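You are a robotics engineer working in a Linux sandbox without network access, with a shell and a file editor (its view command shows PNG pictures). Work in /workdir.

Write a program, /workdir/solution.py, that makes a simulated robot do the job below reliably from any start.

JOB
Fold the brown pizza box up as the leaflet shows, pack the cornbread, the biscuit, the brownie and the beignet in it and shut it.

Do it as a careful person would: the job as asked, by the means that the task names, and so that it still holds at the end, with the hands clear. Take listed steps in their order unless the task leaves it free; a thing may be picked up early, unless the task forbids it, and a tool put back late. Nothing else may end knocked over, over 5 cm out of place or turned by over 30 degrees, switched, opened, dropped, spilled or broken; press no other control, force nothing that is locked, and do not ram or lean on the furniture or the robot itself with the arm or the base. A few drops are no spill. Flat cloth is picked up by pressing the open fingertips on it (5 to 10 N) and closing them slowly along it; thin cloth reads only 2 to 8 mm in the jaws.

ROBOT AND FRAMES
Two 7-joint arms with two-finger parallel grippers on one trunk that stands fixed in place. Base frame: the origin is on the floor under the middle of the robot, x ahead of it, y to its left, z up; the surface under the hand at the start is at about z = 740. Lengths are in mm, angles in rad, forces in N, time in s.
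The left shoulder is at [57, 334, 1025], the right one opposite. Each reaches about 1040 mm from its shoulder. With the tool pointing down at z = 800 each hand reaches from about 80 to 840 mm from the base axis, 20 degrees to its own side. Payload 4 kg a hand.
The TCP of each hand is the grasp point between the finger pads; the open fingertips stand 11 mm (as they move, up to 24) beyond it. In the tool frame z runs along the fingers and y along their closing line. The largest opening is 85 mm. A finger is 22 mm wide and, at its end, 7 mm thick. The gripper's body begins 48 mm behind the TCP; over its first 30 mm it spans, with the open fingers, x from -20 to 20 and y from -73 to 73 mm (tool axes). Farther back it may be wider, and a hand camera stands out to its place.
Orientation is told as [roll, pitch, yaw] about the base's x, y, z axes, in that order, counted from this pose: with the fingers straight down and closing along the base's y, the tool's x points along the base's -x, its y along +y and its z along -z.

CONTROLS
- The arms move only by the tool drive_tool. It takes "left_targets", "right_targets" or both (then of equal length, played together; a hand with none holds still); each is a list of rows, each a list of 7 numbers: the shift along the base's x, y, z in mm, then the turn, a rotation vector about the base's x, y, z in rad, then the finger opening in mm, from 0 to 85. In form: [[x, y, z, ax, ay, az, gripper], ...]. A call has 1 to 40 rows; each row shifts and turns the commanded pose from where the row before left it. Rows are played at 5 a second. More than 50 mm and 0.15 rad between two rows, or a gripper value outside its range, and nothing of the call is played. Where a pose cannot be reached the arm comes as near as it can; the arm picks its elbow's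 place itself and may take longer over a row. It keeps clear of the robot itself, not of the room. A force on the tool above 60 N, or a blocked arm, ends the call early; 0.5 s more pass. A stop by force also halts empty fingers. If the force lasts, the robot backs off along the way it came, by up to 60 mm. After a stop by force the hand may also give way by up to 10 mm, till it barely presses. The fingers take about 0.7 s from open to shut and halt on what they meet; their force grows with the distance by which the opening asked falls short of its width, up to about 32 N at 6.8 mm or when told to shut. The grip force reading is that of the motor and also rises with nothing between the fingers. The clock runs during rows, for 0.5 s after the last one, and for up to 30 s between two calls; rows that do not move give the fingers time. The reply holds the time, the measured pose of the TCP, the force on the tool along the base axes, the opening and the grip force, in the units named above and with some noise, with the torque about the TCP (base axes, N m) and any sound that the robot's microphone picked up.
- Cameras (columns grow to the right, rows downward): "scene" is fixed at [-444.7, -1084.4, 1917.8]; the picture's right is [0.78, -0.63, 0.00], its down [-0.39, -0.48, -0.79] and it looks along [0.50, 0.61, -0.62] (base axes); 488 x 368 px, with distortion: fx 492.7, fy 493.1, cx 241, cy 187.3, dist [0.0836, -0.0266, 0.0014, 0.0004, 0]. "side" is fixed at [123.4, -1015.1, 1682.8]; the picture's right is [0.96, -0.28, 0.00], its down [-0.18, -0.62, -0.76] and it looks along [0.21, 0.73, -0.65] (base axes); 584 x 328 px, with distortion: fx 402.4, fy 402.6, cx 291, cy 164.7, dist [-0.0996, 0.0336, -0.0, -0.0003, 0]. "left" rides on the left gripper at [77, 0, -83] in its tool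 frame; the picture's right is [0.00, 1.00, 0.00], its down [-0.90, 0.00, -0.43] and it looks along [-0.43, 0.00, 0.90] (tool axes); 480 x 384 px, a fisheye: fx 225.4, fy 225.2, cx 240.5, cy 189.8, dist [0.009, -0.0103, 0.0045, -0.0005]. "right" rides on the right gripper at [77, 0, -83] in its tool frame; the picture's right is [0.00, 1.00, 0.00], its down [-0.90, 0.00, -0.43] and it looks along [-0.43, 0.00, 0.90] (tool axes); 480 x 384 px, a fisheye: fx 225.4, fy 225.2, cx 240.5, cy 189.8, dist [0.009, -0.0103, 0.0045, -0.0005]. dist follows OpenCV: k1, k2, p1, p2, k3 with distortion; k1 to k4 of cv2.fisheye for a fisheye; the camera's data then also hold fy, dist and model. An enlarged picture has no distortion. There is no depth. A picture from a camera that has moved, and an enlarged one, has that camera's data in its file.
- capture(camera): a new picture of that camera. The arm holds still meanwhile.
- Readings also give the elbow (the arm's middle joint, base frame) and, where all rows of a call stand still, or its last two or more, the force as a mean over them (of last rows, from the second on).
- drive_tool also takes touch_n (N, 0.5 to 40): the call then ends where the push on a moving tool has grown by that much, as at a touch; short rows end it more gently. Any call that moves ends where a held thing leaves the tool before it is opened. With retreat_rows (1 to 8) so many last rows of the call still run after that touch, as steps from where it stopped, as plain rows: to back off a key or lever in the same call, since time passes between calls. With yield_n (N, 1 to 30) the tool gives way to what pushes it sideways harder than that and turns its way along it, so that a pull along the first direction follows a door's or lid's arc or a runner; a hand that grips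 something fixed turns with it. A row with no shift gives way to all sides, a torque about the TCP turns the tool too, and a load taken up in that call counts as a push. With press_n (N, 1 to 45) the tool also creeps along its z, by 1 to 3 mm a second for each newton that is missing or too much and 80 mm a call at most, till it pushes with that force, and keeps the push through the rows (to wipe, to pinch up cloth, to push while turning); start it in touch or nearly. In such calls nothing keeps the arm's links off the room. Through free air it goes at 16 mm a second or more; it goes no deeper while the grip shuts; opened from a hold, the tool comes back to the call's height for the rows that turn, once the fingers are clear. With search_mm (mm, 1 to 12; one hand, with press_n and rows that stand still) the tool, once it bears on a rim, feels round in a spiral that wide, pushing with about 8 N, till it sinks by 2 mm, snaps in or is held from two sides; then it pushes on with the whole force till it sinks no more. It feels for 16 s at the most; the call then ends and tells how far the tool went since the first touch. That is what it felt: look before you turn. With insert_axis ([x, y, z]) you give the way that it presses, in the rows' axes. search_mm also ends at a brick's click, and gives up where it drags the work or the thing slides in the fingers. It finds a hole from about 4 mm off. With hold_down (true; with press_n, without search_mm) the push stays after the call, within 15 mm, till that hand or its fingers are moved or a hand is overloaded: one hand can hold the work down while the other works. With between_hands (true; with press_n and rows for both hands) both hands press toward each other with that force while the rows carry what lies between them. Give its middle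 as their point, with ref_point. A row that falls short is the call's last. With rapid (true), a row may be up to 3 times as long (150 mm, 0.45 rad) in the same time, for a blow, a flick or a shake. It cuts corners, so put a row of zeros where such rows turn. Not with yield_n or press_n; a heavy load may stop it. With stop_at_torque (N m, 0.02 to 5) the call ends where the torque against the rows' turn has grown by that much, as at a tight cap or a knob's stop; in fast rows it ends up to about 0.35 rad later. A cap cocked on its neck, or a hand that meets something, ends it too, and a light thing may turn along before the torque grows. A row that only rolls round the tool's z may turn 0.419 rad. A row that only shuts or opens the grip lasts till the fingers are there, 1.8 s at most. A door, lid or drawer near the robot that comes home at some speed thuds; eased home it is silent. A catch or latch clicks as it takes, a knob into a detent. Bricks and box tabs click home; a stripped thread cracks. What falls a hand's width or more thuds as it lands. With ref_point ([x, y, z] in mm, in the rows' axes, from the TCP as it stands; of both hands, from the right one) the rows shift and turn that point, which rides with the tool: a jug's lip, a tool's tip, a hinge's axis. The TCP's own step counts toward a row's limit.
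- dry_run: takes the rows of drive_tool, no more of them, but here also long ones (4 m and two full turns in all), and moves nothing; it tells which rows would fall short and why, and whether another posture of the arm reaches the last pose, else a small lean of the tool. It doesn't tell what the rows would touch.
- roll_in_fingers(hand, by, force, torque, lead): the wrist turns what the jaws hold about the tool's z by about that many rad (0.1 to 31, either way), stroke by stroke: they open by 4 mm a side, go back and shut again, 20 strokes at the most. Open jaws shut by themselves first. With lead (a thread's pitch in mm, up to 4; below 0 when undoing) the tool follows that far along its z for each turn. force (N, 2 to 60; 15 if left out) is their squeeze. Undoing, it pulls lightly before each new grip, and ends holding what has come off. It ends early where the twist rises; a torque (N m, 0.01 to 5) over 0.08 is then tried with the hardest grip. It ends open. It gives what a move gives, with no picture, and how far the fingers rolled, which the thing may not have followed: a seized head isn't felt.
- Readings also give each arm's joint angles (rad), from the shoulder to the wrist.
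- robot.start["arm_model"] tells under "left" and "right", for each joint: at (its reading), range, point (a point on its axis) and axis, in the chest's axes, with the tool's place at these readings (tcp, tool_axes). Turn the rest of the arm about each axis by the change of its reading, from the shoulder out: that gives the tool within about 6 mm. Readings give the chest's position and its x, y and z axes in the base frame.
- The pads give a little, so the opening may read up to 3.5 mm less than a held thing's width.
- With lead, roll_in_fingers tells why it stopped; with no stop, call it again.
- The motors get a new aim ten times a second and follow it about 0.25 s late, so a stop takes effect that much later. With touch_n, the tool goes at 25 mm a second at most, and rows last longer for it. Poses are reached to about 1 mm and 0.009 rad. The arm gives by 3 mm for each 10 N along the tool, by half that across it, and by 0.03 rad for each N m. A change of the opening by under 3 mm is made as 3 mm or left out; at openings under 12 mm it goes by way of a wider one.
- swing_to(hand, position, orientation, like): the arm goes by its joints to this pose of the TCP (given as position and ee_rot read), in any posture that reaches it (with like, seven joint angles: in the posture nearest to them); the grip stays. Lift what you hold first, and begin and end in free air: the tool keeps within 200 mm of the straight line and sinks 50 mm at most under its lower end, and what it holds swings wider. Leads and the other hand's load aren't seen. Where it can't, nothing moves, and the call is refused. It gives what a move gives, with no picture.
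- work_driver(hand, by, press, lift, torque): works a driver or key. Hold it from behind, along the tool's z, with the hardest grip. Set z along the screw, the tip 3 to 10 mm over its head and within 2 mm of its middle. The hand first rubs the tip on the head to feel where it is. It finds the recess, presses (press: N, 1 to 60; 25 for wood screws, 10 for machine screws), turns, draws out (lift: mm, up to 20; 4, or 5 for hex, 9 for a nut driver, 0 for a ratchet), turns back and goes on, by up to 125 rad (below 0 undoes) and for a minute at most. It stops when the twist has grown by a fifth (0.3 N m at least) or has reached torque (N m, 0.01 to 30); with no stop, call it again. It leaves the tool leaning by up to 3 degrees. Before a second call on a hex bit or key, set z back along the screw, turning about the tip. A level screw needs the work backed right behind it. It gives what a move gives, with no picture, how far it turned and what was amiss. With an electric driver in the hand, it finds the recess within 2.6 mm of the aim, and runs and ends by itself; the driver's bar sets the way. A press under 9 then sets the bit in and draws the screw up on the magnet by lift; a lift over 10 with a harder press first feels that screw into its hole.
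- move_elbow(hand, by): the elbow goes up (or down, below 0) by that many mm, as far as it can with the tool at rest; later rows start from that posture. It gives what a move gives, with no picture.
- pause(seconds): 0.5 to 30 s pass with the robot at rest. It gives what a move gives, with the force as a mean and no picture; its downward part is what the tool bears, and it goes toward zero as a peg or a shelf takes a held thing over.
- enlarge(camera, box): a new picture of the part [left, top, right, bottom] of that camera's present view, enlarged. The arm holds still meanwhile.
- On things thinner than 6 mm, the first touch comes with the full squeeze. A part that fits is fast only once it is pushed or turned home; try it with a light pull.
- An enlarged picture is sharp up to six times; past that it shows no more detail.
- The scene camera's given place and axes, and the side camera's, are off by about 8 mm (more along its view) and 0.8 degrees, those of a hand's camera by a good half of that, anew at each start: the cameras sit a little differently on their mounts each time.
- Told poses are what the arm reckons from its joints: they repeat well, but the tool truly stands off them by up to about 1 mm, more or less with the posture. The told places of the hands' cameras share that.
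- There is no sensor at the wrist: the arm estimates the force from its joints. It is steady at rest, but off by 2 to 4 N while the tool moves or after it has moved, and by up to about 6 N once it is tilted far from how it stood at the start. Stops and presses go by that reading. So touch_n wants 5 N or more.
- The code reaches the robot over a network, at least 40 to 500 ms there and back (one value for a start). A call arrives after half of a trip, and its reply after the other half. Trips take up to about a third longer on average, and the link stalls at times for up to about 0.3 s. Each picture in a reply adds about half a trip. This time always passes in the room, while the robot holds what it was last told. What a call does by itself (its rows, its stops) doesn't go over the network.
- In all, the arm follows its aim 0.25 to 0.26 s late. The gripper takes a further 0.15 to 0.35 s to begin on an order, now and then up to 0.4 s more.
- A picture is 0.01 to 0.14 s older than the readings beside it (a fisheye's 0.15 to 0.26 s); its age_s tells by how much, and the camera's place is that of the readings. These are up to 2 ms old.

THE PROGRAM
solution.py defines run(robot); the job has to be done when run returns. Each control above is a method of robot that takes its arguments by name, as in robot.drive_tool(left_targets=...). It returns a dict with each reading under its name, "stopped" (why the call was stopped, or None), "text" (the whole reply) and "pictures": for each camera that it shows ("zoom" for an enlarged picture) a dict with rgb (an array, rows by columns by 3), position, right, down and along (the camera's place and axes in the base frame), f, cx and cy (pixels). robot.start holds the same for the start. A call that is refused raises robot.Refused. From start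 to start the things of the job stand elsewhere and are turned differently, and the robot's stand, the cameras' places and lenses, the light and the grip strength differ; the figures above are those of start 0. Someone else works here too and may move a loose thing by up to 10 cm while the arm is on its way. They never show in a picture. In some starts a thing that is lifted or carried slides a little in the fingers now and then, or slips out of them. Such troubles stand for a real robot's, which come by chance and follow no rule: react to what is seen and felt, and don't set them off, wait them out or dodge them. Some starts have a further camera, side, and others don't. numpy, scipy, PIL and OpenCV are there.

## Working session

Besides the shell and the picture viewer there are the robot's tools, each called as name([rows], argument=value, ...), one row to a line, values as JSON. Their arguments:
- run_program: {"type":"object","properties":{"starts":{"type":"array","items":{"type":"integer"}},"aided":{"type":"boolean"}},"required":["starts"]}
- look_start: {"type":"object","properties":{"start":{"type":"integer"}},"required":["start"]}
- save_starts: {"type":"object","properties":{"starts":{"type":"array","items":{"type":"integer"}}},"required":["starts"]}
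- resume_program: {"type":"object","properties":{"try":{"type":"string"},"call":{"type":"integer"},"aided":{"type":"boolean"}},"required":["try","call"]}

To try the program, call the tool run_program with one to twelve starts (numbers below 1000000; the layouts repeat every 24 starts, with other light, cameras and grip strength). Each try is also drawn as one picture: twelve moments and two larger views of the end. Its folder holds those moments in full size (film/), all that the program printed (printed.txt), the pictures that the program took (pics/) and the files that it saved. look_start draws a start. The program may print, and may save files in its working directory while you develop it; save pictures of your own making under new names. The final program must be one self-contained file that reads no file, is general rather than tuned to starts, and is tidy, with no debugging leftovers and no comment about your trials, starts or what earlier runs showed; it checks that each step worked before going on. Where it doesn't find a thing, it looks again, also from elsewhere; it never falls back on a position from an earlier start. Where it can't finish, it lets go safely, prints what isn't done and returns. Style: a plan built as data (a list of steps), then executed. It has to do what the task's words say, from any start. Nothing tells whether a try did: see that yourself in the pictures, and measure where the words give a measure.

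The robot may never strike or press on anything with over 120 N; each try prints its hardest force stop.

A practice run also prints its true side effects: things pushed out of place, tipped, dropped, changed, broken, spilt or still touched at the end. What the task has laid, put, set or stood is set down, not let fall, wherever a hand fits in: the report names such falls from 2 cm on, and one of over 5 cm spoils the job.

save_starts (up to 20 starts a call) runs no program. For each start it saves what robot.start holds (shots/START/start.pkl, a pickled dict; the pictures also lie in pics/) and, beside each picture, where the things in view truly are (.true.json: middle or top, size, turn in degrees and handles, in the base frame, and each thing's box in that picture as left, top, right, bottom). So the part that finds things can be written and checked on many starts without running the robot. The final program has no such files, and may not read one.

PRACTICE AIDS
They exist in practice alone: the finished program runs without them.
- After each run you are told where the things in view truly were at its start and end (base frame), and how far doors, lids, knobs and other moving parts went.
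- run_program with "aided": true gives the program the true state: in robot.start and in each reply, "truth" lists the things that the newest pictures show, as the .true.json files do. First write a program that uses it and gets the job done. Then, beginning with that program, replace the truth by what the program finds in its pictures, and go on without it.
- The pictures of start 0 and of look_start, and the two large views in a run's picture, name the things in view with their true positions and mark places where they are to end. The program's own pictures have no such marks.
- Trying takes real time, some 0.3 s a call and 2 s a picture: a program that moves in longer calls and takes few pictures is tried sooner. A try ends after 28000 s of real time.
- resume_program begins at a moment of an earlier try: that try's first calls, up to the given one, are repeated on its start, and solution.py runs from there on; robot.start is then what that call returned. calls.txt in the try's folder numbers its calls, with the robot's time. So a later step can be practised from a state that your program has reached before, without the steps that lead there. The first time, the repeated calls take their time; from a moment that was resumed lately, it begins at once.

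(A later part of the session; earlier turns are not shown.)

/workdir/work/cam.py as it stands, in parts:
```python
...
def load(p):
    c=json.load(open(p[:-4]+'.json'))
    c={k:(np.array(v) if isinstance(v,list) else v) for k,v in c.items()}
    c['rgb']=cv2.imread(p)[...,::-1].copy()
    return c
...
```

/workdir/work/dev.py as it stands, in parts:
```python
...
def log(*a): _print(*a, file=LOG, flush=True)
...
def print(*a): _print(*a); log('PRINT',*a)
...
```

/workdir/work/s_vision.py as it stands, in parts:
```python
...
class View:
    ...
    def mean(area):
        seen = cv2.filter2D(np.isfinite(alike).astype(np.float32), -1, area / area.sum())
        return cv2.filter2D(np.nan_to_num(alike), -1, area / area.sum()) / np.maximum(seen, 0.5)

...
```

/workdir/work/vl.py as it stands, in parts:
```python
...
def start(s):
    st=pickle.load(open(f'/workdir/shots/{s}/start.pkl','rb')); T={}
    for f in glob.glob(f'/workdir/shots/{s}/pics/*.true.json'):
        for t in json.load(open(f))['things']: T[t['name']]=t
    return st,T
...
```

run_program(starts=[70,73,65,66,67,68,69,71], aided=true)

```text
start 70: the program ran to its end; ended at 342 s after 244 calls; force stops 0; side effects: biscuit broken; picture: runs/045_start70/film.png
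truly, at the start (base frame, mm): brown pizza box middle [432.0, -214.0, 741.0], turned 150.0 degrees; cornbread middle [321.0, 197.0, 764.0], turned -78.0 degrees; brown pizza box inside top [431.0, -215.0, 743.0], turned 150.0 degrees; biscuit middle [332.0, 113.0, 765.0], turned -82.0 degrees; brownie middle [405.0, 208.0, 762.0], turned -85.0 degrees; beignet middle [417.0, 124.0, 764.0], turned -75.0 degrees; box leaflet middle [588.0, 229.0, 873.0], turned -90.0 degrees; brown pizza box front wall middle [491.0, -110.0, 741.0], turned to -0.0 degrees (shut 90.0, open 0.0); brown pizza box wall top middle [506.0, -84.0, 741.0], turned to -0.0 degrees (shut 90.0, open 0.0); brown pizza box left front ear middle [589.0, -169.0, 741.0], turned to -0.0 degrees (shut 90.0, open 0.0); brown pizza box inner wall middle [521.0, -57.0, 741.0], turned to -0.0 degrees (shut 90.0, open 0.0); brown pizza box left side middle [531.0, -271.0, 741.0], turned to -0.0 degrees (shut 90.0, open 0.0); blue serving board middle [369.0, 161.0, 745.0], turned -82.0 degrees; brown pizza box right front ear middle [391.0, -55.0, 741.0], turned to -0.0 degrees (shut 90.0, open 0.0); brown pizza box right side middle [333.0, -157.0, 741.0], turned to 0.0 degrees (shut 90.0, open 0.0); brown pizza box back wall middle [372.0, -317.0, 741.0], turned to -0.0 degrees (shut 90.0, open 0.0)
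truly, at the end (base frame, mm): brown pizza box middle [432.0, -214.0, 741.0], turned 150.0 degrees; cornbread middle [321.0, 197.0, 764.0], turned -78.0 degrees; brown pizza box inside top [431.0, -215.0, 743.0], turned 150.0 degrees; biscuit middle [333.0, 114.0, 765.0], turned -83.0 degrees; brownie middle [406.0, 209.0, 762.0], turned -84.0 degrees; beignet middle [415.0, 123.0, 764.0], turned -76.0 degrees; blue serving board middle [369.0, 161.0, 745.0], turned -82.0 degrees; box leaflet middle [588.0, 229.0, 873.0], turned -90.0 degrees; brown pizza box right front ear middle [391.0, -55.0, 741.0], turned to -0.0 degrees (shut 90.0, open 0.0); brown pizza box inner wall middle [521.0, -57.0, 741.0], turned to -0.0 degrees (shut 90.0, open 0.0); brown pizza box wall top middle [506.0, -84.0, 741.0], turned to -0.0 degrees (shut 90.0, open 0.0); brown pizza box front wall middle [491.0, -110.0, 741.0], turned to -0.0 degrees (shut 90.0, open 0.0); brown pizza box left lid wing middle [404.0, -471.0, 741.0], turned to 0.0 degrees (shut 90.0, open 0.0); brown pizza box lid middle [316.0, -416.0, 741.0], turned to 0.0 degrees (shut 90.0, open 0.0); brown pizza box left back ear middle [472.0, -373.0, 741.0], turned to 0.0 degrees (shut 90.0, open 0.0); brown pizza box lid flap middle [261.0, -511.0, 741.0], turned to 0.0 degrees (shut 90.0, open 0.0)
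truly, parts that move: brown pizza box front wall turns from 90 (shut) to 0 (open) degrees: -0 at the start, -0 to -0 on the way, -0 at the end; brown pizza box wall top turns from 90 (shut) to 0 (open) degrees: -0 at the start, -0 to -0 on the way, -0 at the end; brown pizza box left front ear turns from 90 (shut) to 0 (open) degrees: -0 at the start, -0 to -0 on the way, -0 at the end; brown pizza box inner wall turns from 90 (shut) to 0 (open) degrees: -0 at the start, -0 to -0 on the way, -0 at the end; brown pizza box left side turns from 90 (shut) to 0 (open) degrees: -0 at the start, -0 to -0 on the way, -0 at the end; brown pizza box right front ear turns from 90 (shut) to 0 (open) degrees: -0 at the start, -0 to -0 on the way, -0 at the end; brown pizza box right side turns from 90 (shut) to 0 (open) degrees: 0 at the start, 0 to 0 on the way, 0 at the end; brown pizza box back wall turns from 90 (shut) to 0 (open) degrees: -0 at the start, -0 to -0 on the way, -0 at the end
The box is folded, packed and shut.

start 73: the program ran to its end; ended at 394 s after 250 calls; force stops 0; side effects: brownie broken; picture: runs/045_start73/film.png
truly, at the start (base frame, mm): brown pizza box middle [494.0, -295.0, 741.0], turned 151.0 degrees; cornbread middle [327.0, 97.0, 764.0], turned -77.0 degrees; brown pizza box inside top [493.0, -296.0, 743.0], turned 151.0 degrees; biscuit middle [340.0, 13.0, 765.0], turned -81.0 degrees; brownie middle [411.0, 110.0, 762.0], turned -84.0 degrees; beignet middle [424.0, 26.0, 764.0], turned -74.0 degrees; box leaflet middle [591.0, 148.0, 873.0], turned -91.0 degrees; blue serving board middle [376.0, 61.0, 745.0], turned -81.0 degrees; brown pizza box back wall middle [436.0, -399.0, 741.0], turned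 to -0.0 degrees (shut 90.0, open 0.0); brown pizza box right side middle [394.0, -239.0, 741.0], turned to -0.0 degrees (shut 90.0, open 0.0); brown pizza box right back ear middle [337.0, -342.0, 741.0], turned to 0.0 degrees (shut 90.0, open 0.0); brown pizza box left side middle [593.0, -350.0, 741.0], turned to -0.0 degrees (shut 90.0, open 0.0); brown pizza box left back ear middle [536.0, -453.0, 741.0], turned to 0.0 degrees (shut 90.0, open 0.0); brown pizza box front wall middle [551.0, -190.0, 741.0], turned to -0.0 degrees (shut 90.0, open 0.0); brown pizza box right front ear middle [451.0, -136.0, 741.0], turned to -0.0 degrees (shut 90.0, open 0.0); brown pizza box lid middle [381.0, -499.0, 741.0], turned to 0.0 degrees (shut 90.0, open 0.0)
truly, at the end (base frame, mm): brown pizza box middle [494.0, -295.0, 741.0], turned 151.0 degrees; cornbread middle [326.0, 97.0, 764.0], turned -77.0 degrees; brown pizza box inside top [493.0, -296.0, 743.0], turned 151.0 degrees; biscuit middle [340.0, 13.0, 765.0], turned -82.0 degrees; brownie middle [410.0, 109.0, 762.0], turned -83.0 degrees; beignet middle [424.0, 26.0, 764.0], turned -74.0 degrees; blue serving board middle [376.0, 61.0, 745.0], turned -81.0 degrees; box leaflet middle [591.0, 148.0, 873.0], turned -91.0 degrees; brown pizza box right front ear middle [451.0, -136.0, 741.0], turned to -0.0 degrees (shut 90.0, open 0.0); brown pizza box inner wall middle [581.0, -136.0, 741.0], turned to -0.0 degrees (shut 90.0, open 0.0); brown pizza box wall top middle [566.0, -163.0, 741.0], turned to -0.0 degrees (shut 90.0, open 0.0); brown pizza box front wall middle [551.0, -190.0, 741.0], turned to -0.0 degrees (shut 90.0, open 0.0); brown pizza box lid middle [381.0, -499.0, 741.0], turned to 0.0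 degrees (shut 90.0, open 0.0); brown pizza box right side middle [394.0, -239.0, 741.0], turned to -0.0 degrees (shut 90.0, open 0.0); brown pizza box back wall middle [436.0, -399.0, 741.0], turned to -0.0 degrees (shut 90.0, open 0.0); brown pizza box left lid wing middle [470.0, -552.0, 741.0], turned to 0.0 degrees (shut 90.0, open 0.0)
truly, parts that move: brown pizza box back wall turns from 90 (shut) to 0 (open) degrees: -0 at the start, -0 to -0 on the way, -0 at the end; brown pizza box right side turns from 90 (shut) to 0 (open) degrees: -0 at the start, -0 to -0 on the way, -0 at the end; brown pizza box right back ear turns from 90 (shut) to 0 (open) degrees: 0 at the start, 0 to 0 on the way, 0 at the end; brown pizza box left side turns from 90 (shut) to 0 (open) degrees: -0 at the start, -0 to -0 on the way, -0 at the end; brown pizza box left back ear turns from 90 (shut) to 0 (open) degrees: 0 at the start, 0 to 0 on the way, 0 at the end; brown pizza box front wall turns from 90 (shut) to 0 (open) degrees: -0 at the start, -0 to -0 on the way, -0 at the end; brown pizza box right front ear turns from 90 (shut) to 0 (open) degrees: -0 at the start, -0 to -0 on the way, -0 at the end; brown pizza box lid turns from 90 (shut) to 0 (open) degrees: 0 at the start, 0 to 0 on the way, 0 at the end
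The box is folded, packed and shut.

start 65: the program ran to its end; ended at 295 s after 186 calls; force stops 0; side effects: none; picture: runs/045_start65/film.png
truly, at the start (base frame, mm): brown pizza box middle [509.0, -154.0, 741.0], turned 161.0 degrees; cornbread middle [466.0, 164.0, 764.0], turned 94.0 degrees; brown pizza box inside top [508.0, -156.0, 743.0], turned 161.0 degrees; biscuit middle [466.0, 249.0, 765.0], turned 90.0 degrees; brownie middle [381.0, 164.0, 762.0], turned 87.0 degrees; beignet middle [381.0, 249.0, 764.0], turned 97.0 degrees; brown pizza box back wall middle [469.0, -266.0, 741.0], turned to -0.0 degrees (shut 90.0, open 0.0); brown pizza box left side middle [617.0, -192.0, 741.0], turned to -0.0 degrees (shut 90.0, open 0.0); brown pizza box right side middle [401.0, -116.0, 741.0], turned to -0.0 degrees (shut 90.0, open 0.0); brown pizza box left back ear middle [578.0, -303.0, 741.0], turned to 0.0 degrees (shut 90.0, open 0.0); brown pizza box front wall middle [549.0, -41.0, 741.0], turned to -0.0 degrees (shut 90.0, open 0.0); brown pizza box right back ear middle [362.0, -227.0, 741.0], turned to 0.0 degrees (shut 90.0, open 0.0); brown pizza box left front ear middle [656.0, -81.0, 741.0], turned to -0.0 degrees (shut 90.0, open 0.0); brown pizza box wall top middle [559.0, -12.0, 741.0], turned to -0.0 degrees (shut 90.0, open 0.0); brown pizza box right front ear middle [441.0, -5.0, 741.0], turned to -0.0 degrees (shut 90.0, open 0.0); brown pizza box lid middle [432.0, -374.0, 741.0], turned to 0.0 degrees (shut 90.0, open 0.0)
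truly, at the end (base frame, mm): brown pizza box middle [509.0, -154.0, 741.0], turned 161.0 degrees; cornbread middle [467.0, 164.0, 764.0], turned 94.0 degrees; brown pizza box inside top [508.0, -156.0, 743.0], turned 161.0 degrees; biscuit middle [468.0, 247.0, 765.0], turned 90.0 degrees; brownie middle [383.0, 164.0, 762.0], turned 88.0 degrees; beignet middle [382.0, 248.0, 764.0], turned 97.0 degrees; blue serving board middle [424.0, 207.0, 745.0], turned 90.0 degrees; box leaflet middle [632.0, 291.0, 873.0], turned -87.0 degrees; brown pizza box lid flap middle [395.0, -477.0, 741.0], turned to 0.0 degrees (shut 90.0, open 0.0); brown pizza box right front ear middle [441.0, -5.0, 741.0], turned to -0.0 degrees (shut 90.0, open 0.0); brown pizza box lid middle [432.0, -374.0, 741.0], turned to 0.0 degrees (shut 90.0, open 0.0); brown pizza box left lid wing middle [528.0, -412.0, 741.0], turned to 0.0 degrees (shut 90.0, open 0.0); brown pizza box right lid wing middle [333.0, -343.0, 741.0], turned to 0.0 degrees (shut 90.0, open 0.0); brown pizza box inner wall middle [569.0, 16.0, 741.0], turned to -0.0 degrees (shut 90.0, open 0.0); brown pizza box wall top middle [559.0, -12.0, 741.0], turned to -0.0 degrees (shut 90.0, open 0.0); brown pizza box front wall middle [549.0, -41.0, 741.0], turned to -0.0 degrees (shut 90.0, open 0.0)
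truly, parts that move: brown pizza box back wall turns from 90 (shut) to 0 (open) degrees: -0 at the start, -0 to -0 on the way, -0 at the end; brown pizza box left side turns from 90 (shut) to 0 (open) degrees: -0 at the start, -0 to -0 on the way, -0 at the end; brown pizza box right side turns from 90 (shut) to 0 (open) degrees: -0 at the start, -0 to -0 on the way, -0 at the end; brown pizza box left back ear turns from 90 (shut) to 0 (open) degrees: 0 at the start, 0 to 0 on the way, 0 at the end; brown pizza box front wall turns from 90 (shut) to 0 (open) degrees: -0 at the start, -0 to -0 on the way, -0 at the end; brown pizza box right back ear turns from 90 (shut) to 0 (open) degrees: 0 at the start, 0 to 0 on the way, 0 at the end; brown pizza box left front ear turns from 90 (shut) to 0 (open) degrees: -0 at the start, -0 to -0 on the way, -0 at the end; brown pizza box wall top turns from 90 (shut) to 0 (open) degrees: -0 at the start, -0 to -0 on the way, -0 at the end
The box is folded, packed and shut.

start 66: the program ran to its end; ended at 377 s after 246 calls; force stops 0; side effects: none; picture: runs/045_start66/film.png
truly, at the start (base frame, mm): brown pizza box middle [471.0, -170.0, 741.0], turned 157.0 degrees; cornbread middle [328.0, 187.0, 764.0], turned -78.0 degrees; brown pizza box inside top [470.0, -171.0, 743.0], turned 157.0 degrees; biscuit middle [341.0, 103.0, 765.0], turned -82.0 degrees; brownie middle [412.0, 199.0, 762.0], turned -85.0 degrees; beignet middle [425.0, 115.0, 764.0], turned -75.0 degrees; box leaflet middle [588.0, 288.0, 873.0], turned -92.0 degrees; blue serving board middle [377.0, 151.0, 745.0], turned -82.0 degrees; brown pizza box back wall middle [425.0, -280.0, 741.0], turned to -0.0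 degrees (shut 90.0, open 0.0); brown pizza box left side middle [576.0, -214.0, 741.0], turned to -0.0 degrees (shut 90.0, open 0.0); brown pizza box left back ear middle [531.0, -322.0, 741.0], turned to 0.0 degrees (shut 90.0, open 0.0); brown pizza box inner wall middle [541.0, -3.0, 741.0], turned to -0.0 degrees (shut 90.0, open 0.0); brown pizza box right side middle [366.0, -126.0, 741.0], turned to -0.0 degrees (shut 90.0, open 0.0); brown pizza box right back ear middle [320.0, -234.0, 741.0], turned to 0.0 degrees (shut 90.0, open 0.0); brown pizza box front wall middle [517.0, -60.0, 741.0], turned to -0.0 degrees (shut 90.0, open 0.0); brown pizza box wall top middle [529.0, -31.0, 741.0], turned to -0.0 degrees (shut 90.0, open 0.0)
truly, at the end (base frame, mm): brown pizza box middle [471.0, -170.0, 741.0], turned 157.0 degrees; cornbread middle [329.0, 188.0, 764.0], turned -76.0 degrees; brown pizza box inside top [470.0, -171.0, 743.0], turned 157.0 degrees; biscuit middle [342.0, 102.0, 765.0], turned -83.0 degrees; brownie middle [413.0, 200.0, 762.0], turned -85.0 degrees; beignet middle [426.0, 116.0, 764.0], turned -75.0 degrees; blue serving board middle [377.0, 151.0, 745.0], turned -82.0 degrees; brown pizza box right front ear middle [411.0, -17.0, 741.0], turned to -0.0 degrees (shut 90.0, open 0.0); brown pizza box inner wall middle [541.0, -3.0, 741.0], turned to -0.0 degrees (shut 90.0, open 0.0); brown pizza box wall top middle [529.0, -31.0, 741.0], turned to -0.0 degrees (shut 90.0, open 0.0); box leaflet middle [588.0, 288.0, 873.0], turned -92.0 degrees; brown pizza box front wall middle [517.0, -60.0, 741.0], turned to -0.0 degrees (shut 90.0, open 0.0); brown pizza box right side middle [366.0, -126.0, 741.0], turned to -0.0 degrees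 (shut 90.0, open 0.0); brown pizza box lid flap middle [338.0, -486.0, 741.0], turned to 0.0 degrees (shut 90.0, open 0.0); brown pizza box left lid wing middle [475.0, -428.0, 741.0], turned to 0.0 degrees (shut 90.0, open 0.0); brown pizza box lid middle [381.0, -385.0, 741.0], turned to 0.0 degrees (shut 90.0, open 0.0)
truly, parts that move: brown pizza box back wall turns from 90 (shut) to 0 (open) degrees: -0 at the start, -0 to -0 on the way, -0 at the end; brown pizza box left side turns from 90 (shut) to 0 (open) degrees: -0 at the start, -0 to -0 on the way, -0 at the end; brown pizza box left back ear turns from 90 (shut) to 0 (open) degrees: 0 at the start, 0 to 0 on the way, 0 at the end; brown pizza box inner wall turns from 90 (shut) to 0 (open) degrees: -0 at the start, -0 to -0 on the way, -0 at the end; brown pizza box right side turns from 90 (shut) to 0 (open) degrees: -0 at the start, -0 to -0 on the way, -0 at the end; brown pizza box right back ear turns from 90 (shut) to 0 (open) degrees: 0 at the start, 0 to 0 on the way, 0 at the end; brown pizza box front wall turns from 90 (shut) to 0 (open) degrees: -0 at the start, -0 to -0 on the way, -0 at the end; brown pizza box wall top turns from 90 (shut) to 0 (open) degrees: -0 at the start, -0 to -0 on the way, -0 at the end
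The box is folded, packed and shut.

start 67: the program ran to its end; ended at 502 s after 280 calls; force stops 0; side effects: none; picture: runs/045_start67/film.png
truly, at the start (base frame, mm): brown pizza box middle [455.0, -216.0, 741.0], turned 177.0 degrees; cornbread middle [335.0, 167.0, 764.0], turned -82.0 degrees; brown pizza box inside top [455.0, -218.0, 743.0], turned 177.0 degrees; biscuit middle [341.0, 82.0, 765.0], turned -86.0 degrees; brownie middle [420.0, 173.0, 762.0], turned -89.0 degrees; beignet middle [426.0, 88.0, 764.0], turned -79.0 degrees; box leaflet middle [587.0, 237.0, 873.0], turned -91.0 degrees; brown pizza box left side middle [569.0, -222.0, 741.0], turned to -0.0 degrees (shut 90.0, open 0.0); brown pizza box front wall middle [461.0, -97.0, 741.0], turned to -0.0 degrees (shut 90.0, open 0.0); brown pizza box left front ear middle [575.0, -105.0, 741.0], turned to -0.0 degrees (shut 90.0, open 0.0); brown pizza box wall top middle [463.0, -66.0, 741.0], turned to -0.0 degrees (shut 90.0, open 0.0); brown pizza box inner wall middle [465.0, -36.0, 741.0], turned to -0.0 degrees (shut 90.0, open 0.0); brown pizza box back wall middle [448.0, -335.0, 741.0], turned to -0.0 degrees (shut 90.0, open 0.0); brown pizza box left back ear middle [562.0, -340.0, 741.0], turned to 0.0 degrees (shut 90.0, open 0.0); brown pizza box right side middle [341.0, -210.0, 741.0], turned to -0.0 degrees (shut 90.0, open 0.0); brown pizza box right front ear middle [348.0, -92.0, 741.0], turned to -0.0 degrees (shut 90.0, open 0.0)
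truly, at the end (base frame, mm): brown pizza box middle [455.0, -216.0, 741.0], turned 177.0 degrees; cornbread middle [335.0, 168.0, 764.0], turned -81.0 degrees; brown pizza box inside top [455.0, -218.0, 743.0], turned 177.0 degrees; biscuit middle [342.0, 82.0, 765.0], turned -87.0 degrees; brownie middle [421.0, 173.0, 762.0], turned -89.0 degrees; beignet middle [427.0, 88.0, 764.0], turned -79.0 degrees; blue serving board middle [380.0, 127.0, 745.0], turned -86.0 degrees; brown pizza box inner wall middle [465.0, -36.0, 741.0], turned to -0.0 degrees (shut 90.0, open 0.0); brown pizza box wall top middle [463.0, -66.0, 741.0], turned to -0.0 degrees (shut 90.0, open 0.0); box leaflet middle [587.0, 237.0, 873.0], turned -91.0 degrees; brown pizza box front wall middle [461.0, -97.0, 741.0], turned to -0.0 degrees (shut 90.0, open 0.0); brown pizza box right front ear middle [348.0, -92.0, 741.0], turned to -0.0 degrees (shut 90.0, open 0.0); brown pizza box left front ear middle [575.0, -105.0, 741.0], turned to -0.0 degrees (shut 90.0, open 0.0); brown pizza box lid middle [442.0, -449.0, 741.0], turned to 0.0 degrees (shut 90.0, open 0.0); brown pizza box right lid wing middle [338.0, -447.0, 741.0], turned to 0.0 degrees (shut 90.0, open 0.0); brown pizza box lid flap middle [436.0, -558.0, 741.0], turned to 0.0 degrees (shut 90.0, open 0.0)
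truly, parts that move: brown pizza box left side turns from 90 (shut) to 0 (open) degrees: -0 at the start, -0 to -0 on the way, -0 at the end; brown pizza box front wall turns from 90 (shut) to 0 (open) degrees: -0 at the start, -0 to -0 on the way, -0 at the end; brown pizza box left front ear turns from 90 (shut) to 0 (open) degrees: -0 at the start, -0 to -0 on the way, -0 at the end; brown pizza box wall top turns from 90 (shut) to 0 (open) degrees: -0 at the start, -0 to -0 on the way, -0 at the end; brown pizza box inner wall turns from 90 (shut) to 0 (open) degrees: -0 at the start, -0 to -0 on the way, -0 at the end; brown pizza box back wall turns from 90 (shut) to 0 (open) degrees: -0 at the start, -0 to -0 on the way, -0 at the end; brown pizza box left back ear turns from 90 (shut) to 0 (open) degrees: 0 at the start, 0 to 0 on the way, 0 at the end; brown pizza box right side turns from 90 (shut) to 0 (open) degrees: -0 at the start, -0 to -0 on the way, -0 at the end
The box is folded, packed and shut.

start 68: the program ran to its end; ended at 398 s after 213 calls; force stops 0; side effects: none; picture: runs/045_start68/film.png
truly, at the start (base frame, mm): brown pizza box middle [418.0, -133.0, 741.0], turned -173.0 degrees; cornbread middle [337.0, 265.0, 764.0], turned -85.0 degrees; brown pizza box inside top [418.0, -135.0, 743.0], turned -173.0 degrees; biscuit middle [339.0, 180.0, 765.0], turned -89.0 degrees; brownie middle [422.0, 267.0, 762.0], turned -92.0 degrees; beignet middle [424.0, 182.0, 764.0], turned -82.0 degrees; box leaflet middle [593.0, 334.0, 873.0], turned -90.0 degrees; brown pizza box front wall middle [404.0, -15.0, 741.0], turned to -0.0 degrees (shut 90.0, open 0.0); brown pizza box wall top middle [401.0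, 16.0, 741.0], turned to -0.0 degrees (shut 90.0, open 0.0); brown pizza box right front ear middle [291.0, -30.0, 741.0], turned to -0.0 degrees (shut 90.0, open 0.0); brown pizza box inner wall middle [397.0, 46.0, 741.0], turned to -0.0 degrees (shut 90.0, open 0.0); brown pizza box right side middle [305.0, -147.0, 741.0], turned to -0.0 degrees (shut 90.0, open 0.0); blue serving board middle [381.0, 223.0, 745.0], turned -89.0 degrees; brown pizza box left front ear middle [518.0, -3.0, 741.0], turned to -0.0 degrees (shut 90.0, open 0.0); brown pizza box left side middle [532.0, -120.0, 741.0], turned to -0.0 degrees (shut 90.0, open 0.0); brown pizza box back wall middle [432.0, -252.0, 741.0], turned to -0.0 degrees (shut 90.0, open 0.0)
truly, at the end (base frame, mm): brown pizza box middle [418.0, -133.0, 741.0], turned -173.0 degrees; cornbread middle [336.0, 265.0, 764.0], turned -85.0 degrees; brown pizza box inside top [418.0, -135.0, 743.0], turned -173.0 degrees; biscuit middle [340.0, 181.0, 765.0], turned -89.0 degrees; brownie middle [422.0, 267.0, 762.0], turned -92.0 degrees; beignet middle [425.0, 182.0, 764.0], turned -81.0 degrees; blue serving board middle [380.0, 223.0, 745.0], turned -89.0 degrees; brown pizza box inner wall middle [397.0, 46.0, 741.0], turned to -0.0 degrees (shut 90.0, open 0.0); brown pizza box wall top middle [401.0, 16.0, 741.0], turned to -0.0 degrees (shut 90.0, open 0.0); box leaflet middle [593.0, 334.0, 873.0], turned -90.0 degrees; brown pizza box front wall middle [404.0, -15.0, 741.0], turned to -0.0 degrees (shut 90.0, open 0.0); brown pizza box left front ear middle [518.0, -3.0, 741.0], turned to -0.0 degrees (shut 90.0, open 0.0); brown pizza box right front ear middle [291.0, -30.0, 741.0], turned to -0.0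 degrees (shut 90.0, open 0.0); brown pizza box lid flap middle [459.0, -474.0, 741.0], turned to 0.0 degrees (shut 90.0, open 0.0); brown pizza box right lid wing middle [343.0, -381.0, 741.0], turned to 0.0 degrees (shut 90.0, open 0.0); brown pizza box lid middle [446.0, -365.0, 741.0], turned to 0.0 degrees (shut 90.0, open 0.0)
truly, parts that move: brown pizza box front wall turns from 90 (shut) to 0 (open) degrees: -0 at the start, -0 to -0 on the way, -0 at the end; brown pizza box wall top turns from 90 (shut) to 0 (open) degrees: -0 at the start, -0 to -0 on the way, -0 at the end; brown pizza box right front ear turns from 90 (shut) to 0 (open) degrees: -0 at the start, -0 to -0 on the way, -0 at the end; brown pizza box inner wall turns from 90 (shut) to 0 (open) degrees: -0 at the start, -0 to -0 on the way, -0 at the end; brown pizza box right side turns from 90 (shut) to 0 (open) degrees: -0 at the start, -0 to -0 on the way, -0 at the end; brown pizza box left front ear turns from 90 (shut) to 0 (open) degrees: -0 at the start, -0 to -0 on the way, -0 at the end; brown pizza box left side turns from 90 (shut) to 0 (open) degrees: -0 at the start, -0 to -0 on the way, -0 at the end; brown pizza box back wall turns from 90 (shut) to 0 (open) degrees: -0 at the start, -0 to -0 on the way, -0 at the end
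The box is folded, packed and shut.

start 69: the program ran to its end; ended at 322 s after 218 calls; force stops 0; side effects: none; picture: runs/045_start69/film.png
truly, at the start (base frame, mm): brown pizza box middle [425.0, -194.0, 741.0], turned -151.0 degrees; cornbread middle [333.0, 211.0, 764.0], turned -81.0 degrees; brown pizza box inside top [426.0, -196.0, 743.0], turned -151.0 degrees; biscuit middle [340.0, 126.0, 765.0], turned -85.0 degrees; brownie middle [418.0, 218.0, 762.0], turned -88.0 degrees; beignet middle [425.0, 133.0, 764.0], turned -78.0 degrees; box leaflet middle [589.0, 285.0, 873.0], turned -90.0 degrees; blue serving board middle [379.0, 172.0, 745.0], turned -85.0 degrees; brown pizza box back wall middle [483.0, -298.0, 741.0], turned to -0.0 degrees (shut 90.0, open 0.0); brown pizza box left back ear middle [582.0, -241.0, 741.0], turned to 0.0 degrees (shut 90.0, open 0.0); brown pizza box left side middle [525.0, -139.0, 741.0], turned to -0.0 degrees (shut 90.0, open 0.0); brown pizza box right back ear middle [383.0, -352.0, 741.0], turned to 0.0 degrees (shut 90.0, open 0.0); brown pizza box right side middle [325.0, -250.0, 741.0], turned to -0.0 degrees (shut 90.0, open 0.0); brown pizza box lid middle [538.0, -398.0, 741.0], turned to 0.0 degrees (shut 90.0, open 0.0); brown pizza box left lid wing middle [631.0, -350.0, 741.0], turned to 0.0 degrees (shut 90.0, open 0.0); brown pizza box front wall middle [367.0, -90.0, 741.0], turned to -0.0 degrees (shut 90.0, open 0.0)
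truly, at the end (base frame, mm): brown pizza box middle [425.0, -194.0, 741.0], turned -151.0 degrees; cornbread middle [333.0, 213.0, 764.0], turned -80.0 degrees; brown pizza box inside top [426.0, -196.0, 743.0], turned -151.0 degrees; biscuit middle [340.0, 126.0, 765.0], turned -86.0 degrees; brownie middle [419.0, 218.0, 762.0], turned -87.0 degrees; beignet middle [426.0, 134.0, 764.0], turned -78.0 degrees; blue serving board middle [379.0, 172.0, 745.0], turned -85.0 degrees; box leaflet middle [589.0, 285.0, 873.0], turned -90.0 degrees; brown pizza box left front ear middle [467.0, -36.0, 741.0], turned to -0.0 degrees (shut 90.0, open 0.0); brown pizza box inner wall middle [337.0, -36.0, 741.0], turned to -0.0 degrees (shut 90.0, open 0.0); brown pizza box wall top middle [352.0, -63.0, 741.0], turned to -0.0 degrees (shut 90.0, open 0.0); brown pizza box front wall middle [367.0, -90.0, 741.0], turned to -0.0 degrees (shut 90.0, open 0.0); brown pizza box right lid wing middle [450.0, -451.0, 741.0], turned to 0.0 degrees (shut 90.0, open 0.0); brown pizza box right back ear middle [383.0, -352.0, 741.0], turned to 0.0 degrees (shut 90.0, open 0.0); brown pizza box left side middle [525.0, -139.0, 741.0], turned to -0.0 degrees (shut 90.0, open 0.0); brown pizza box lid middle [538.0, -398.0, 741.0], turned to 0.0 degrees (shut 90.0, open 0.0)
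truly, parts that move: brown pizza box back wall turns from 90 (shut) to 0 (open) degrees: -0 at the start, -0 to -0 on the way, -0 at the end; brown pizza box left back ear turns from 90 (shut) to 0 (open) degrees: 0 at the start, 0 to 0 on the way, 0 at the end; brown pizza box left side turns from 90 (shut) to 0 (open) degrees: -0 at the start, -0 to -0 on the way, -0 at the end; brown pizza box right back ear turns from 90 (shut) to 0 (open) degrees: 0 at the start, 0 to 0 on the way, 0 at the end; brown pizza box right side turns from 90 (shut) to 0 (open) degrees: -0 at the start, -0 to -0 on the way, -0 at the end; brown pizza box lid turns from 90 (shut) to 0 (open) degrees: 0 at the start, 0 to 0 on the way, 0 at the end; brown pizza box left lid wing turns from 90 (shut) to 0 (open) degrees: 0 at the start, 0 to 0 on the way, 0 at the end; brown pizza box front wall turns from 90 (shut) to 0 (open) degrees: -0 at the start, -0 to -0 on the way, -0 at the end
pack the cornbread: not in hand
The box is folded, packed and shut.

start 71: the program ran to its end; ended at 400 s after 265 calls; force stops 0; side effects: none; picture: runs/045_start71/film.png
truly, at the start (base frame, mm): brown pizza box middle [411.0, -116.0, 741.0], turned -178.0 degrees; cornbread middle [354.0, 299.0, 764.0], turned -170.0 degrees; brown pizza box inside top [411.0, -117.0, 743.0], turned -178.0 degrees; biscuit middle [270.0, 291.0, 765.0], turned -174.0 degrees; brownie middle [362.0, 214.0, 762.0], turned -177.0 degrees; beignet middle [278.0, 206.0, 764.0], turned -167.0 degrees; brown pizza box front wall middle [407.0, 4.0, 741.0], turned to -0.0 degrees (shut 90.0, open 0.0); brown pizza box wall top middle [406.0, 35.0, 741.0], turned to -0.0 degrees (shut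 90.0, open 0.0); brown pizza box inner wall middle [405.0, 65.0, 741.0], turned to -0.0 degrees (shut 90.0, open 0.0); brown pizza box right front ear middle [293.0, -2.0, 741.0], turned to -0.0 degrees (shut 90.0, open 0.0); brown pizza box right side middle [297.0, -120.0, 741.0], turned to -0.0 degrees (shut 90.0, open 0.0); brown pizza box left front ear middle [521.0, 6.0, 741.0], turned to -0.0 degrees (shut 90.0, open 0.0); brown pizza box left side middle [525.0, -112.0, 741.0], turned to -0.0 degrees (shut 90.0, open 0.0); box leaflet middle [542.0, 335.0, 873.0], turned -90.0 degrees; door lever middle [672.0, 762.0, 1021.0], turned to -0.0 degrees (shut 0.0, open 40.0); brown pizza box back wall middle [415.0, -235.0, 741.0], turned to -0.0 degrees (shut 90.0, open 0.0)
truly, at the end (base frame, mm): brown pizza box middle [411.0, -116.0, 741.0], turned -178.0 degrees; cornbread middle [356.0, 300.0, 764.0], turned -170.0 degrees; brown pizza box inside top [411.0, -117.0, 743.0], turned -178.0 degrees; biscuit middle [271.0, 290.0, 765.0], turned -175.0 degrees; brownie middle [363.0, 214.0, 762.0], turned -178.0 degrees; beignet middle [279.0, 206.0, 764.0], turned -167.0 degrees; blue serving board middle [316.0, 252.0, 745.0], turned -174.0 degrees; brown pizza box inner wall middle [405.0, 65.0, 741.0], turned to -0.0 degrees (shut 90.0, open 0.0); brown pizza box right front ear middle [293.0, -2.0, 741.0], turned to -0.0 degrees (shut 90.0, open 0.0); brown pizza box wall top middle [406.0, 35.0, 741.0], turned to -0.0 degrees (shut 90.0, open 0.0); brown pizza box front wall middle [407.0, 4.0, 741.0], turned to -0.0 degrees (shut 90.0, open 0.0); box leaflet middle [542.0, 335.0, 873.0], turned -90.0 degrees; brown pizza box lid flap middle [423.0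, -458.0, 741.0], turned to 0.0 degrees (shut 90.0, open 0.0); brown pizza box lid middle [419.0, -349.0, 741.0], turned to 0.0 degrees (shut 90.0, open 0.0); brown pizza box right lid wing middle [316.0, -356.0, 741.0], turned to 0.0 degrees (shut 90.0, open 0.0); brown pizza box left lid wing middle [523.0, -348.0, 741.0], turned to 0.0 degrees (shut 90.0, open 0.0)
truly, parts that move: brown pizza box front wall turns from 90 (shut) to 0 (open) degrees: -0 at the start, -0 to -0 on the way, -0 at the end; brown pizza box wall top turns from 90 (shut) to 0 (open) degrees: -0 at the start, -0 to -0 on the way, -0 at the end; brown pizza box inner wall turns from 90 (shut) to 0 (open) degrees: -0 at the start, -0 to -0 on the way, -0 at the end; brown pizza box right front ear turns from 90 (shut) to 0 (open) degrees: -0 at the start, -0 to -0 on the way, -0 at the end; brown pizza box right side turns from 90 (shut) to 0 (open) degrees: -0 at the start, -0 to -0 on the way, -0 at the end; brown pizza box left front ear turns from 90 (shut) to 0 (open) degrees: -0 at the start, -0 to -0 on the way, -0 at the end; brown pizza box left side turns from 90 (shut) to 0 (open) degrees: -0 at the start, -0 to -0 on the way, -0 at the end; door lever turns from 0 (shut) to 40 (open) degrees: -0 at the start, -0 to -0 on the way, -0 at the end
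The box is folded, packed and shut.
```

```bash
cd /workdir/runs; for d in 045*; do echo $d; grep -E "XX|PRINT|Error" $d/log.txt | cut -c1-200; grep -E "FOOD [0-9]+ hand" $d/log.txt | awk '{printf "%s ", $5}'; echo; done
```

```text
045_start65
XX corn 0.7/2 1.1/1! => 0.0 2.0
XX bisc 1.7/3 1.7/4 1.7/3 1.7/5 1.7/4 1.7/4 1.7/3 1.7/4 1.7/4 1.7/5 1.7/4 1.7/4 => 0.0 3.0
XX brow 0.8/1! => 0.0 1.4
XX beig 1.1/2! => 0.0 1.8
PRINT The box is folded, packed and shut.
1.00 1.00 1.00 -1.00 1.00 1.00 1.00 -0.90 1.00 1.00 1.00 -1.00 0.98 1.00 0.98 -0.99 
045_start66
XX corn 0.7/2! => 0.0 1.6
XX bisc 1.7/5 2.1/3 1.7/6 2.1/4 1.7/6 2.1/3 1.7/6 2.1/3 1.7/5 2.1/3 1.7/5 2.1/4 => 0.0 3.9
XX brow -0.4/2 -0.4/2 0.0/2 0.0/2 0.0/2 0.0/2 0.0/1 0.0/1 0.0/2 -0.4/2 0.0/2 0.0/2 => 0.0 2.2
XX beig 1.1/2 1.1/2 1.1/2 1.1/2 0.7/2 1.1/2! => 0.0 2.0
PRINT The box is folded, packed and shut.
1.00 1.00 1.00 -1.00 1.00 1.00 1.00 -1.00 1.00 1.00 1.00 -0.98 1.00 1.00 1.00 -0.94 
045_start67
XX corn 1.1/1 0.7/2 0.7/2 0.7/2! => 0.0 1.8
XX bisc 2.1/3 2.1/3 2.1/4 2.1/3 2.1/4 2.1/4 2.1/4 2.1/2 2.1/4 2.1/4 2.1/3 2.1/4 => 0.0 3.8
XX brow 0.8/1 0.8/1 0.8/2 0.8/2 0.8/1 0.8/1 0.8/1 0.8/2 0.8/2 0.8/1 0.8/2 0.8/2 => 0.0 1.1
XX beig 1.1/2 1.5/2 1.5/2 1.5/2 1.1/2 1.5/3 1.5/2 1.5/1 1.5/2 1.5/2 1.5/2 1.5/2 => 0.0 1.7
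PRINT The box is folded, packed and shut.
1.00 1.00 1.00 -1.00 1.00 1.00 1.00 -1.00 1.00 1.00 1.00 -0.99 0.88 0.94 0.80 -0.98 
045_start68
XX corn 0.8/2! => 0.0 1.1
XX bisc 0.9/3! => 0.0 1.5
XX brow -0.3/2 -0.3/2 -0.3/2 -0.3/2 -0.3/2 -0.3/2 -0.3/2 -0.3/2 -0.3/2 -0.3/2 -0.3/2 -0.3/2 => 0.0 2.2
XX beig 1.2/3 1.2/3 1.2/3 0.7/3 1.2/3 1.2/2 0.7/1! => 1.2 3.2
PRINT The box is folded, packed and shut.
1.00 1.00 1.00 -1.00 1.00 1.00 1.00 -1.00 1.00 1.00 1.00 -0.97 0.96 0.99 0.97 -0.96 
045_start69
XX corn 0.7/2! => 0.0 1.9
PRINT pack the cornbread: not in hand
XX bisc 1.7/4 1.7/5 1.7/5 1.7/6 1.7/5 1.7/5 1.7/4 1.7/3 1.7/5 1.7/5 1.7/5 1.4/7 => 0.0 3.6
XX brow -0.1/2! => 0.0 1.8
XX beig 1.4/2 1.4/2 1.4/2 1.4/2 1.4/2 1.4/2 1.4/2 1.4/2 1.4/2 1.1/2 1.4/2 1.4/3 => 0.0 2.4
PRINT The box is folded, packed and shut.
-1.00 1.00 1.00 1.00 -1.00 1.00 1.00 1.00 -1.00 0.94 1.00 0.95 -1.00 
045_start70
XX corn 0.7/3 -0.1/6 -0.1/6 -0.1/5 -0.1/5 -0.1/6 -0.1/6 -0.1/5 -0.1/5 -0.1/4 -0.1/6 -0.1/6 => 0.0 5.6
XX bisc 1.7/5 1.7/6 0.4/0 0.4/0 0.4/0 0.1/0 0.1/0 0.1/0 0.1/0 0.1/0 0.1/0 0.1/0 => 2.5 4.2
XX brow -0.7/2! => 0.0 0.5
XX beig 0.3/0! => 1.2 1.4
PRINT The box is folded, packed and shut.
1.00 1.00 1.00 -1.00 1.00 1.00 1.00 -1.00 1.00 1.00 1.00 -0.96 0.97 0.96 0.92 -1.00 
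045_start71
XX corn 0.6/2 0.6/2 1.2/1! => 0.0 2.0
XX bisc 1.2/2 1.2/3 1.2/2 1.2/3 1.2/2 1.2/3 1.2/2 1.2/2 1.2/2 1.2/2 1.2/2 1.2/3 => 0.0 2.5
XX brow -0.4/2 -0.4/2 -0.4/1 -0.4/2 -0.4/2 -0.4/2 -0.4/2 -0.4/2 0.0/2 -0.4/2 -0.4/2 -0.4/2 => 0.0 1.9
XX beig 1.1/3 1.1/2 1.1/2 1.1/2 1.1/3 0.7/2 0.7/3 0.7/2 1.1/3! => 0.0 2.2
PRINT The box is folded, packed and shut.
1.00 1.00 1.00 -1.00 0.98 0.98 0.99 -1.00 1.00 1.00 1.00 -1.00 0.85 0.99 0.89 -1.00 
045_start73
XX corn -0.1/6 -0.1/6 0.7/1 0.7/2 -0.1/5 -0.1/6 -0.1/5 -0.1/6 -0.1/5 0.7/1 0.7/2 -0.1/5 => 0.0 6.1
XX bisc 1.7/7 2.1/6 1.7/7 1.7/8 1.7/8 2.1/5 1.7/9 2.1/6 1.7/7 1.7/7 1.7/9 2.1/5 => 0.0 8.1
XX brow 0.4/0! => 3.8 2.1
XX beig 0.7/0! => 1.2 1.3
PRINT The box is folded, packed and shut.
1.00 1.00 1.00 -1.00 1.00 1.00 0.99 -1.00 1.00 1.00 1.00 -0.92 0.45 0.55 0.50 -1.00 
```

```bash
cd /workdir/runs; cat > ../work/gs.py <<'EOF'
import re,glob,sys,numpy as np,pickle
for f in sorted(sum([glob.glob('/workdir/runs/%s*/log.txt'%a) for a in sys.argv[1:]],[])):
    T=open(f).read()
    S=[np.median([int(x) for x in re.findall(h+r'\[[^\]]*\] F\[[^\]]*\] w0/(\d+)',T)] or [0]) for h in 'lr']
    o=[]
    for sec in T.split('===== ')[1:]:
        if 'pack the' in sec[:20]:
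            g=[(re.search(r' (w\d+/\d+)',l)[1]+('!' if 'left the tool' in l or l.count('F[')>1 else '')) for l in sec.split('\n') if re.search(r'grasp:\d+|holds:\d+',l) and ' w' in l]
            o.append(sec.split()[3][:4]+' '+','.join(x[1:] for x in g[:7]))
    print(f.split('/')[3],S,*o)
EOF
python3 ../work/gs.py 030 035 037 | cut -c1-230; head -30 037_start73/calls.txt | cut -c1-100 | head -8
```

```text
030_start48 [np.float64(23.0), np.float64(23.0)] corn 47/3,47/3!,47/3!,47/3! bisc 51/2,51/2!,51/2!,51/1! brow 42/0!,42/1!,42/1!,42/1! beig 51/4,51/5!,51/5!,51/4!
030_start49 [np.float64(14.0), np.float64(18.0)]
030_start50 [np.float64(26.0), np.float64(20.0)] corn 49/0!,46/0!,46/0!,46/1!,46/2,46/2!,46/2! bisc 50/0!,50/0!,50/0!,50/0!,49/1,49/1!,49/1! brow 42/1,42/1!,42/1!,42/2! beig 51/2,51/2!,51/2!,51/3!,50/0!,50/0!,50/0!
030_start51 [np.float64(32.0), np.float64(34.0)] corn 47/3,47/3!,47/3!,47/3! bisc 51/1,51/0!,51/1!,51/1! brow 41/2,41/2!,41/3!,41/2! beig 51/3!,51/3!,51/2!,51/3!
030_start52 [np.float64(19.0), np.float64(20.0)] corn 56/0!,45/19!,47/2!,47/2! bisc 51/2,51/2!,51/2!,51/2!,52/3,52/3!,52/3! brow 42/1,42/2!,42/2!,42/2!,42/2!,42/2!,42/1! beig 52/2,52/2!,52/3!,52/3!,50/0!,50/0!,50/0!
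030_start53 [np.float64(20.0), np.float64(15.0)]
030_start54 [np.float64(12.5), np.float64(18.0)] corn 47/2,47/3!,47/2!,47/2! bisc 51/3,51/3!,51/2!,51/2! brow 43/1,43/1!,43/1!,43/2! beig 60/1!,51/2!,51/2!,51/2!
030_start55 [np.float64(22.0), np.float64(22.0)] corn 47/3!,48/0!,47/3!,47/4! bisc 51/3,51/3!,51/3!,51/3! brow 43/1!,42/1!,42/1!,42/2! beig 51/2!,51/2!,51/2!,51/1!
035_start1022 [np.float64(33.0), np.float64(34.0)] corn 50/0!,46/0,46/0,46/0,46/1,46/1,46/1 bisc 51/2,51/2,51/2,51/2 brow 42/1,42/2,42/1,42/2 beig 60/0!,51/2,51/2,51/2
035_start49 [np.float64(14.0), np.float64(18.0)]
035_start53 [np.float64(19.0), np.float64(15.0)] corn 47/2!,47/2,47/2,47/2 bisc 51/3,51/3,51/3,51/3 brow 47/2!,47/2,47/1,47/1 beig 52/7,52/7,52/7,52/7
035_start58 [np.float64(27.0), np.float64(30.0)] corn 47/2,47/2,47/2,47/3 bisc 51/4,51/4,51/4,51/4 brow 43/1,43/1,43/1,43/2 beig 52/5,52/6,52/5,52/5
035_start59 [np.float64(17.0), np.float64(18.0)] corn 47/2,47/3,47/2,47/2 bisc 51/2,51/2,51/3,51/3 brow 43/2,43/2,43/2,43/1 beig 52/4,52/4,52/4,52/4
035_start60 [np.float64(29.0), np.float64(32.0)]
035_start61 [np.float64(16.0), np.float64(18.0)] corn 50/3,50/3,50/3,50/3,46/0,46/0,46/0 bisc 52/2,52/3,52/2,52/2 brow 42/2,42/2,42/2,42/2 beig 52/5,52/4,52/4,52/5
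035_start63 [np.float64(18.0), np.float64(17.0)] corn 48/2!,47/2,47/3,47/2 bisc 52/3,52/4,52/3,52/3 brow 45/5,45/5,45/5,45/4,41/0,41/0,41/0 beig 52/5,52/5,52/5,52/5
037_start65 [np.float64(20.0), np.float64(21.0)] corn 47/2,47/2,47/3,47/3 bisc 51/6,51/6,51/6,51/6 brow 42/2,42/1,42/2,42/2 beig 52/4,52/5,52/4,52/5
037_start66 [np.float64(19.0), np.float64(21.0)] corn 47/3,47/2,47/3,47/3 bisc 52/5,52/5,52/6,52/5 brow 43/1!,43/1,43/2,43/1,43/1 beig 52/5,52/5,52/5,52/4
037_start67 [np.float64(15.0), np.float64(17.0)] corn 47/2,47/3,47/2,47/2 bisc 51/3,51/3,51/4,51/2 brow 43/1,43/2,43/1,43/1 beig 52/5,52/4,52/4,52/4
037_start68 [np.float64(21.0), np.float64(25.0)] corn 47/3,47/3,47/3,47/3 bisc 51/7,51/6,51/6,51/8 brow 43/1,43/2,43/2,43/2 beig 52/6,52/6,52/6,52/6
037_start69 [np.float64(17.0), np.float64(18.0)] corn 47/4,47/3,47/4,47/4 bisc 51/6,51/6,51/6,51/6 brow 43/2,43/2,43/2,43/1 beig 52/5,52/5,52/5,52/5
037_start70 [np.float64(34.0), np.float64(34.0)] corn 46/5,46/6,46/6,46/5 bisc 49/0,49/0,49/0,49/0,48/0,48/0,48/0 brow 41/3,41/3,41/3,41/3 beig 50/1!,50/1,50/1,50/0,50/1
037_start71 [np.float64(21.0), np.float64(21.0)] corn 47/2,47/2,47/2,47/2 bisc 51/5,51/5,51/6,51/5 brow 47/1,47/1,47/1,47/1 beig 52/6,52/5,52/5,52/5
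037_start73 [np.float64(32.0), np.float64(25.0)] corn 47/4,47/4,47/3,47/3 bisc 51/9,51/9,51/9,51/9 brow 42/2,42/2,42/2,42/2 beig 50/1!,50/1,50/1,50/1,50/0
1 5.7 s drive_tool
2 11.4 s drive_tool
3 12.9 s drive_tool
4 13.1 s capture
5 13.5 s capture
6 15.2 s drive_tool
7 15.4 s capture
8 15.7 s capture
```

```bash
cd /workdir/runs; python3 - <<'EOF'
import glob,numpy as np
for d in sorted(glob.glob('030*')+glob.glob('035*')+glob.glob('037*')+glob.glob('026*')):
    C=[l.split() for l in open(d+'/calls.txt') if l[0].isdigit()]
    t=np.array([float(c[1]) for c in C]); k=[c[3] for c in C]
    x=[t[i]-t[i-1] for i in range(1,len(C)) if k[i]=='capture' and k[i-1].startswith('drive')]
    print(d,'%.2f'%np.mean(x),end=' | ')
EOF
python3 - <<'EOF'
import pickle
s=pickle.load(open('/workdir/shots/9/start.pkl','rb')); print([k for k in s])
EOF
```

```text
026_start32 0.14 | 026_start33 0.08 | 026_start35 0.22 | 026_start40 0.05 | 030_start48 0.32 | 030_start49 0.09 | 030_start50 0.25 | 030_start51 0.22 | 030_start52 0.17 | 030_start53 0.05 | 030_start54 0.06 | 030_start55 0.33 | 035_start1022 0.22 | 035_start49 0.10 | 035_start53 0.05 | 035_start58 0.21 | 035_start59 0.20 | 035_start60 0.07 | 035_start61 0.08 | 035_start63 0.14 | 037_start65 0.23 | 037_start66 0.15 | 037_start67 0.40 | 037_start68 0.46 | 037_start69 0.16 | 037_start70 0.06 | 037_start71 0.12 | 037_start73 0.21 | ['stopped', 'text', 'time', 'left_position', 'left_ee_rot', 'left_ft_force', 'left_wrist_torque', 'left_gripper_width', 'left_grasp_force', 'left_joint angles', 'left_elbow', 'right_position', 'right_ee_rot', 'right_ft_force', 'right_wrist_torque', 'right_gripper_width', 'right_grasp_force', 'right_joint angles', 'right_elbow', 'chest position', 'chest axes', 'pictures', 'arm_model']
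```

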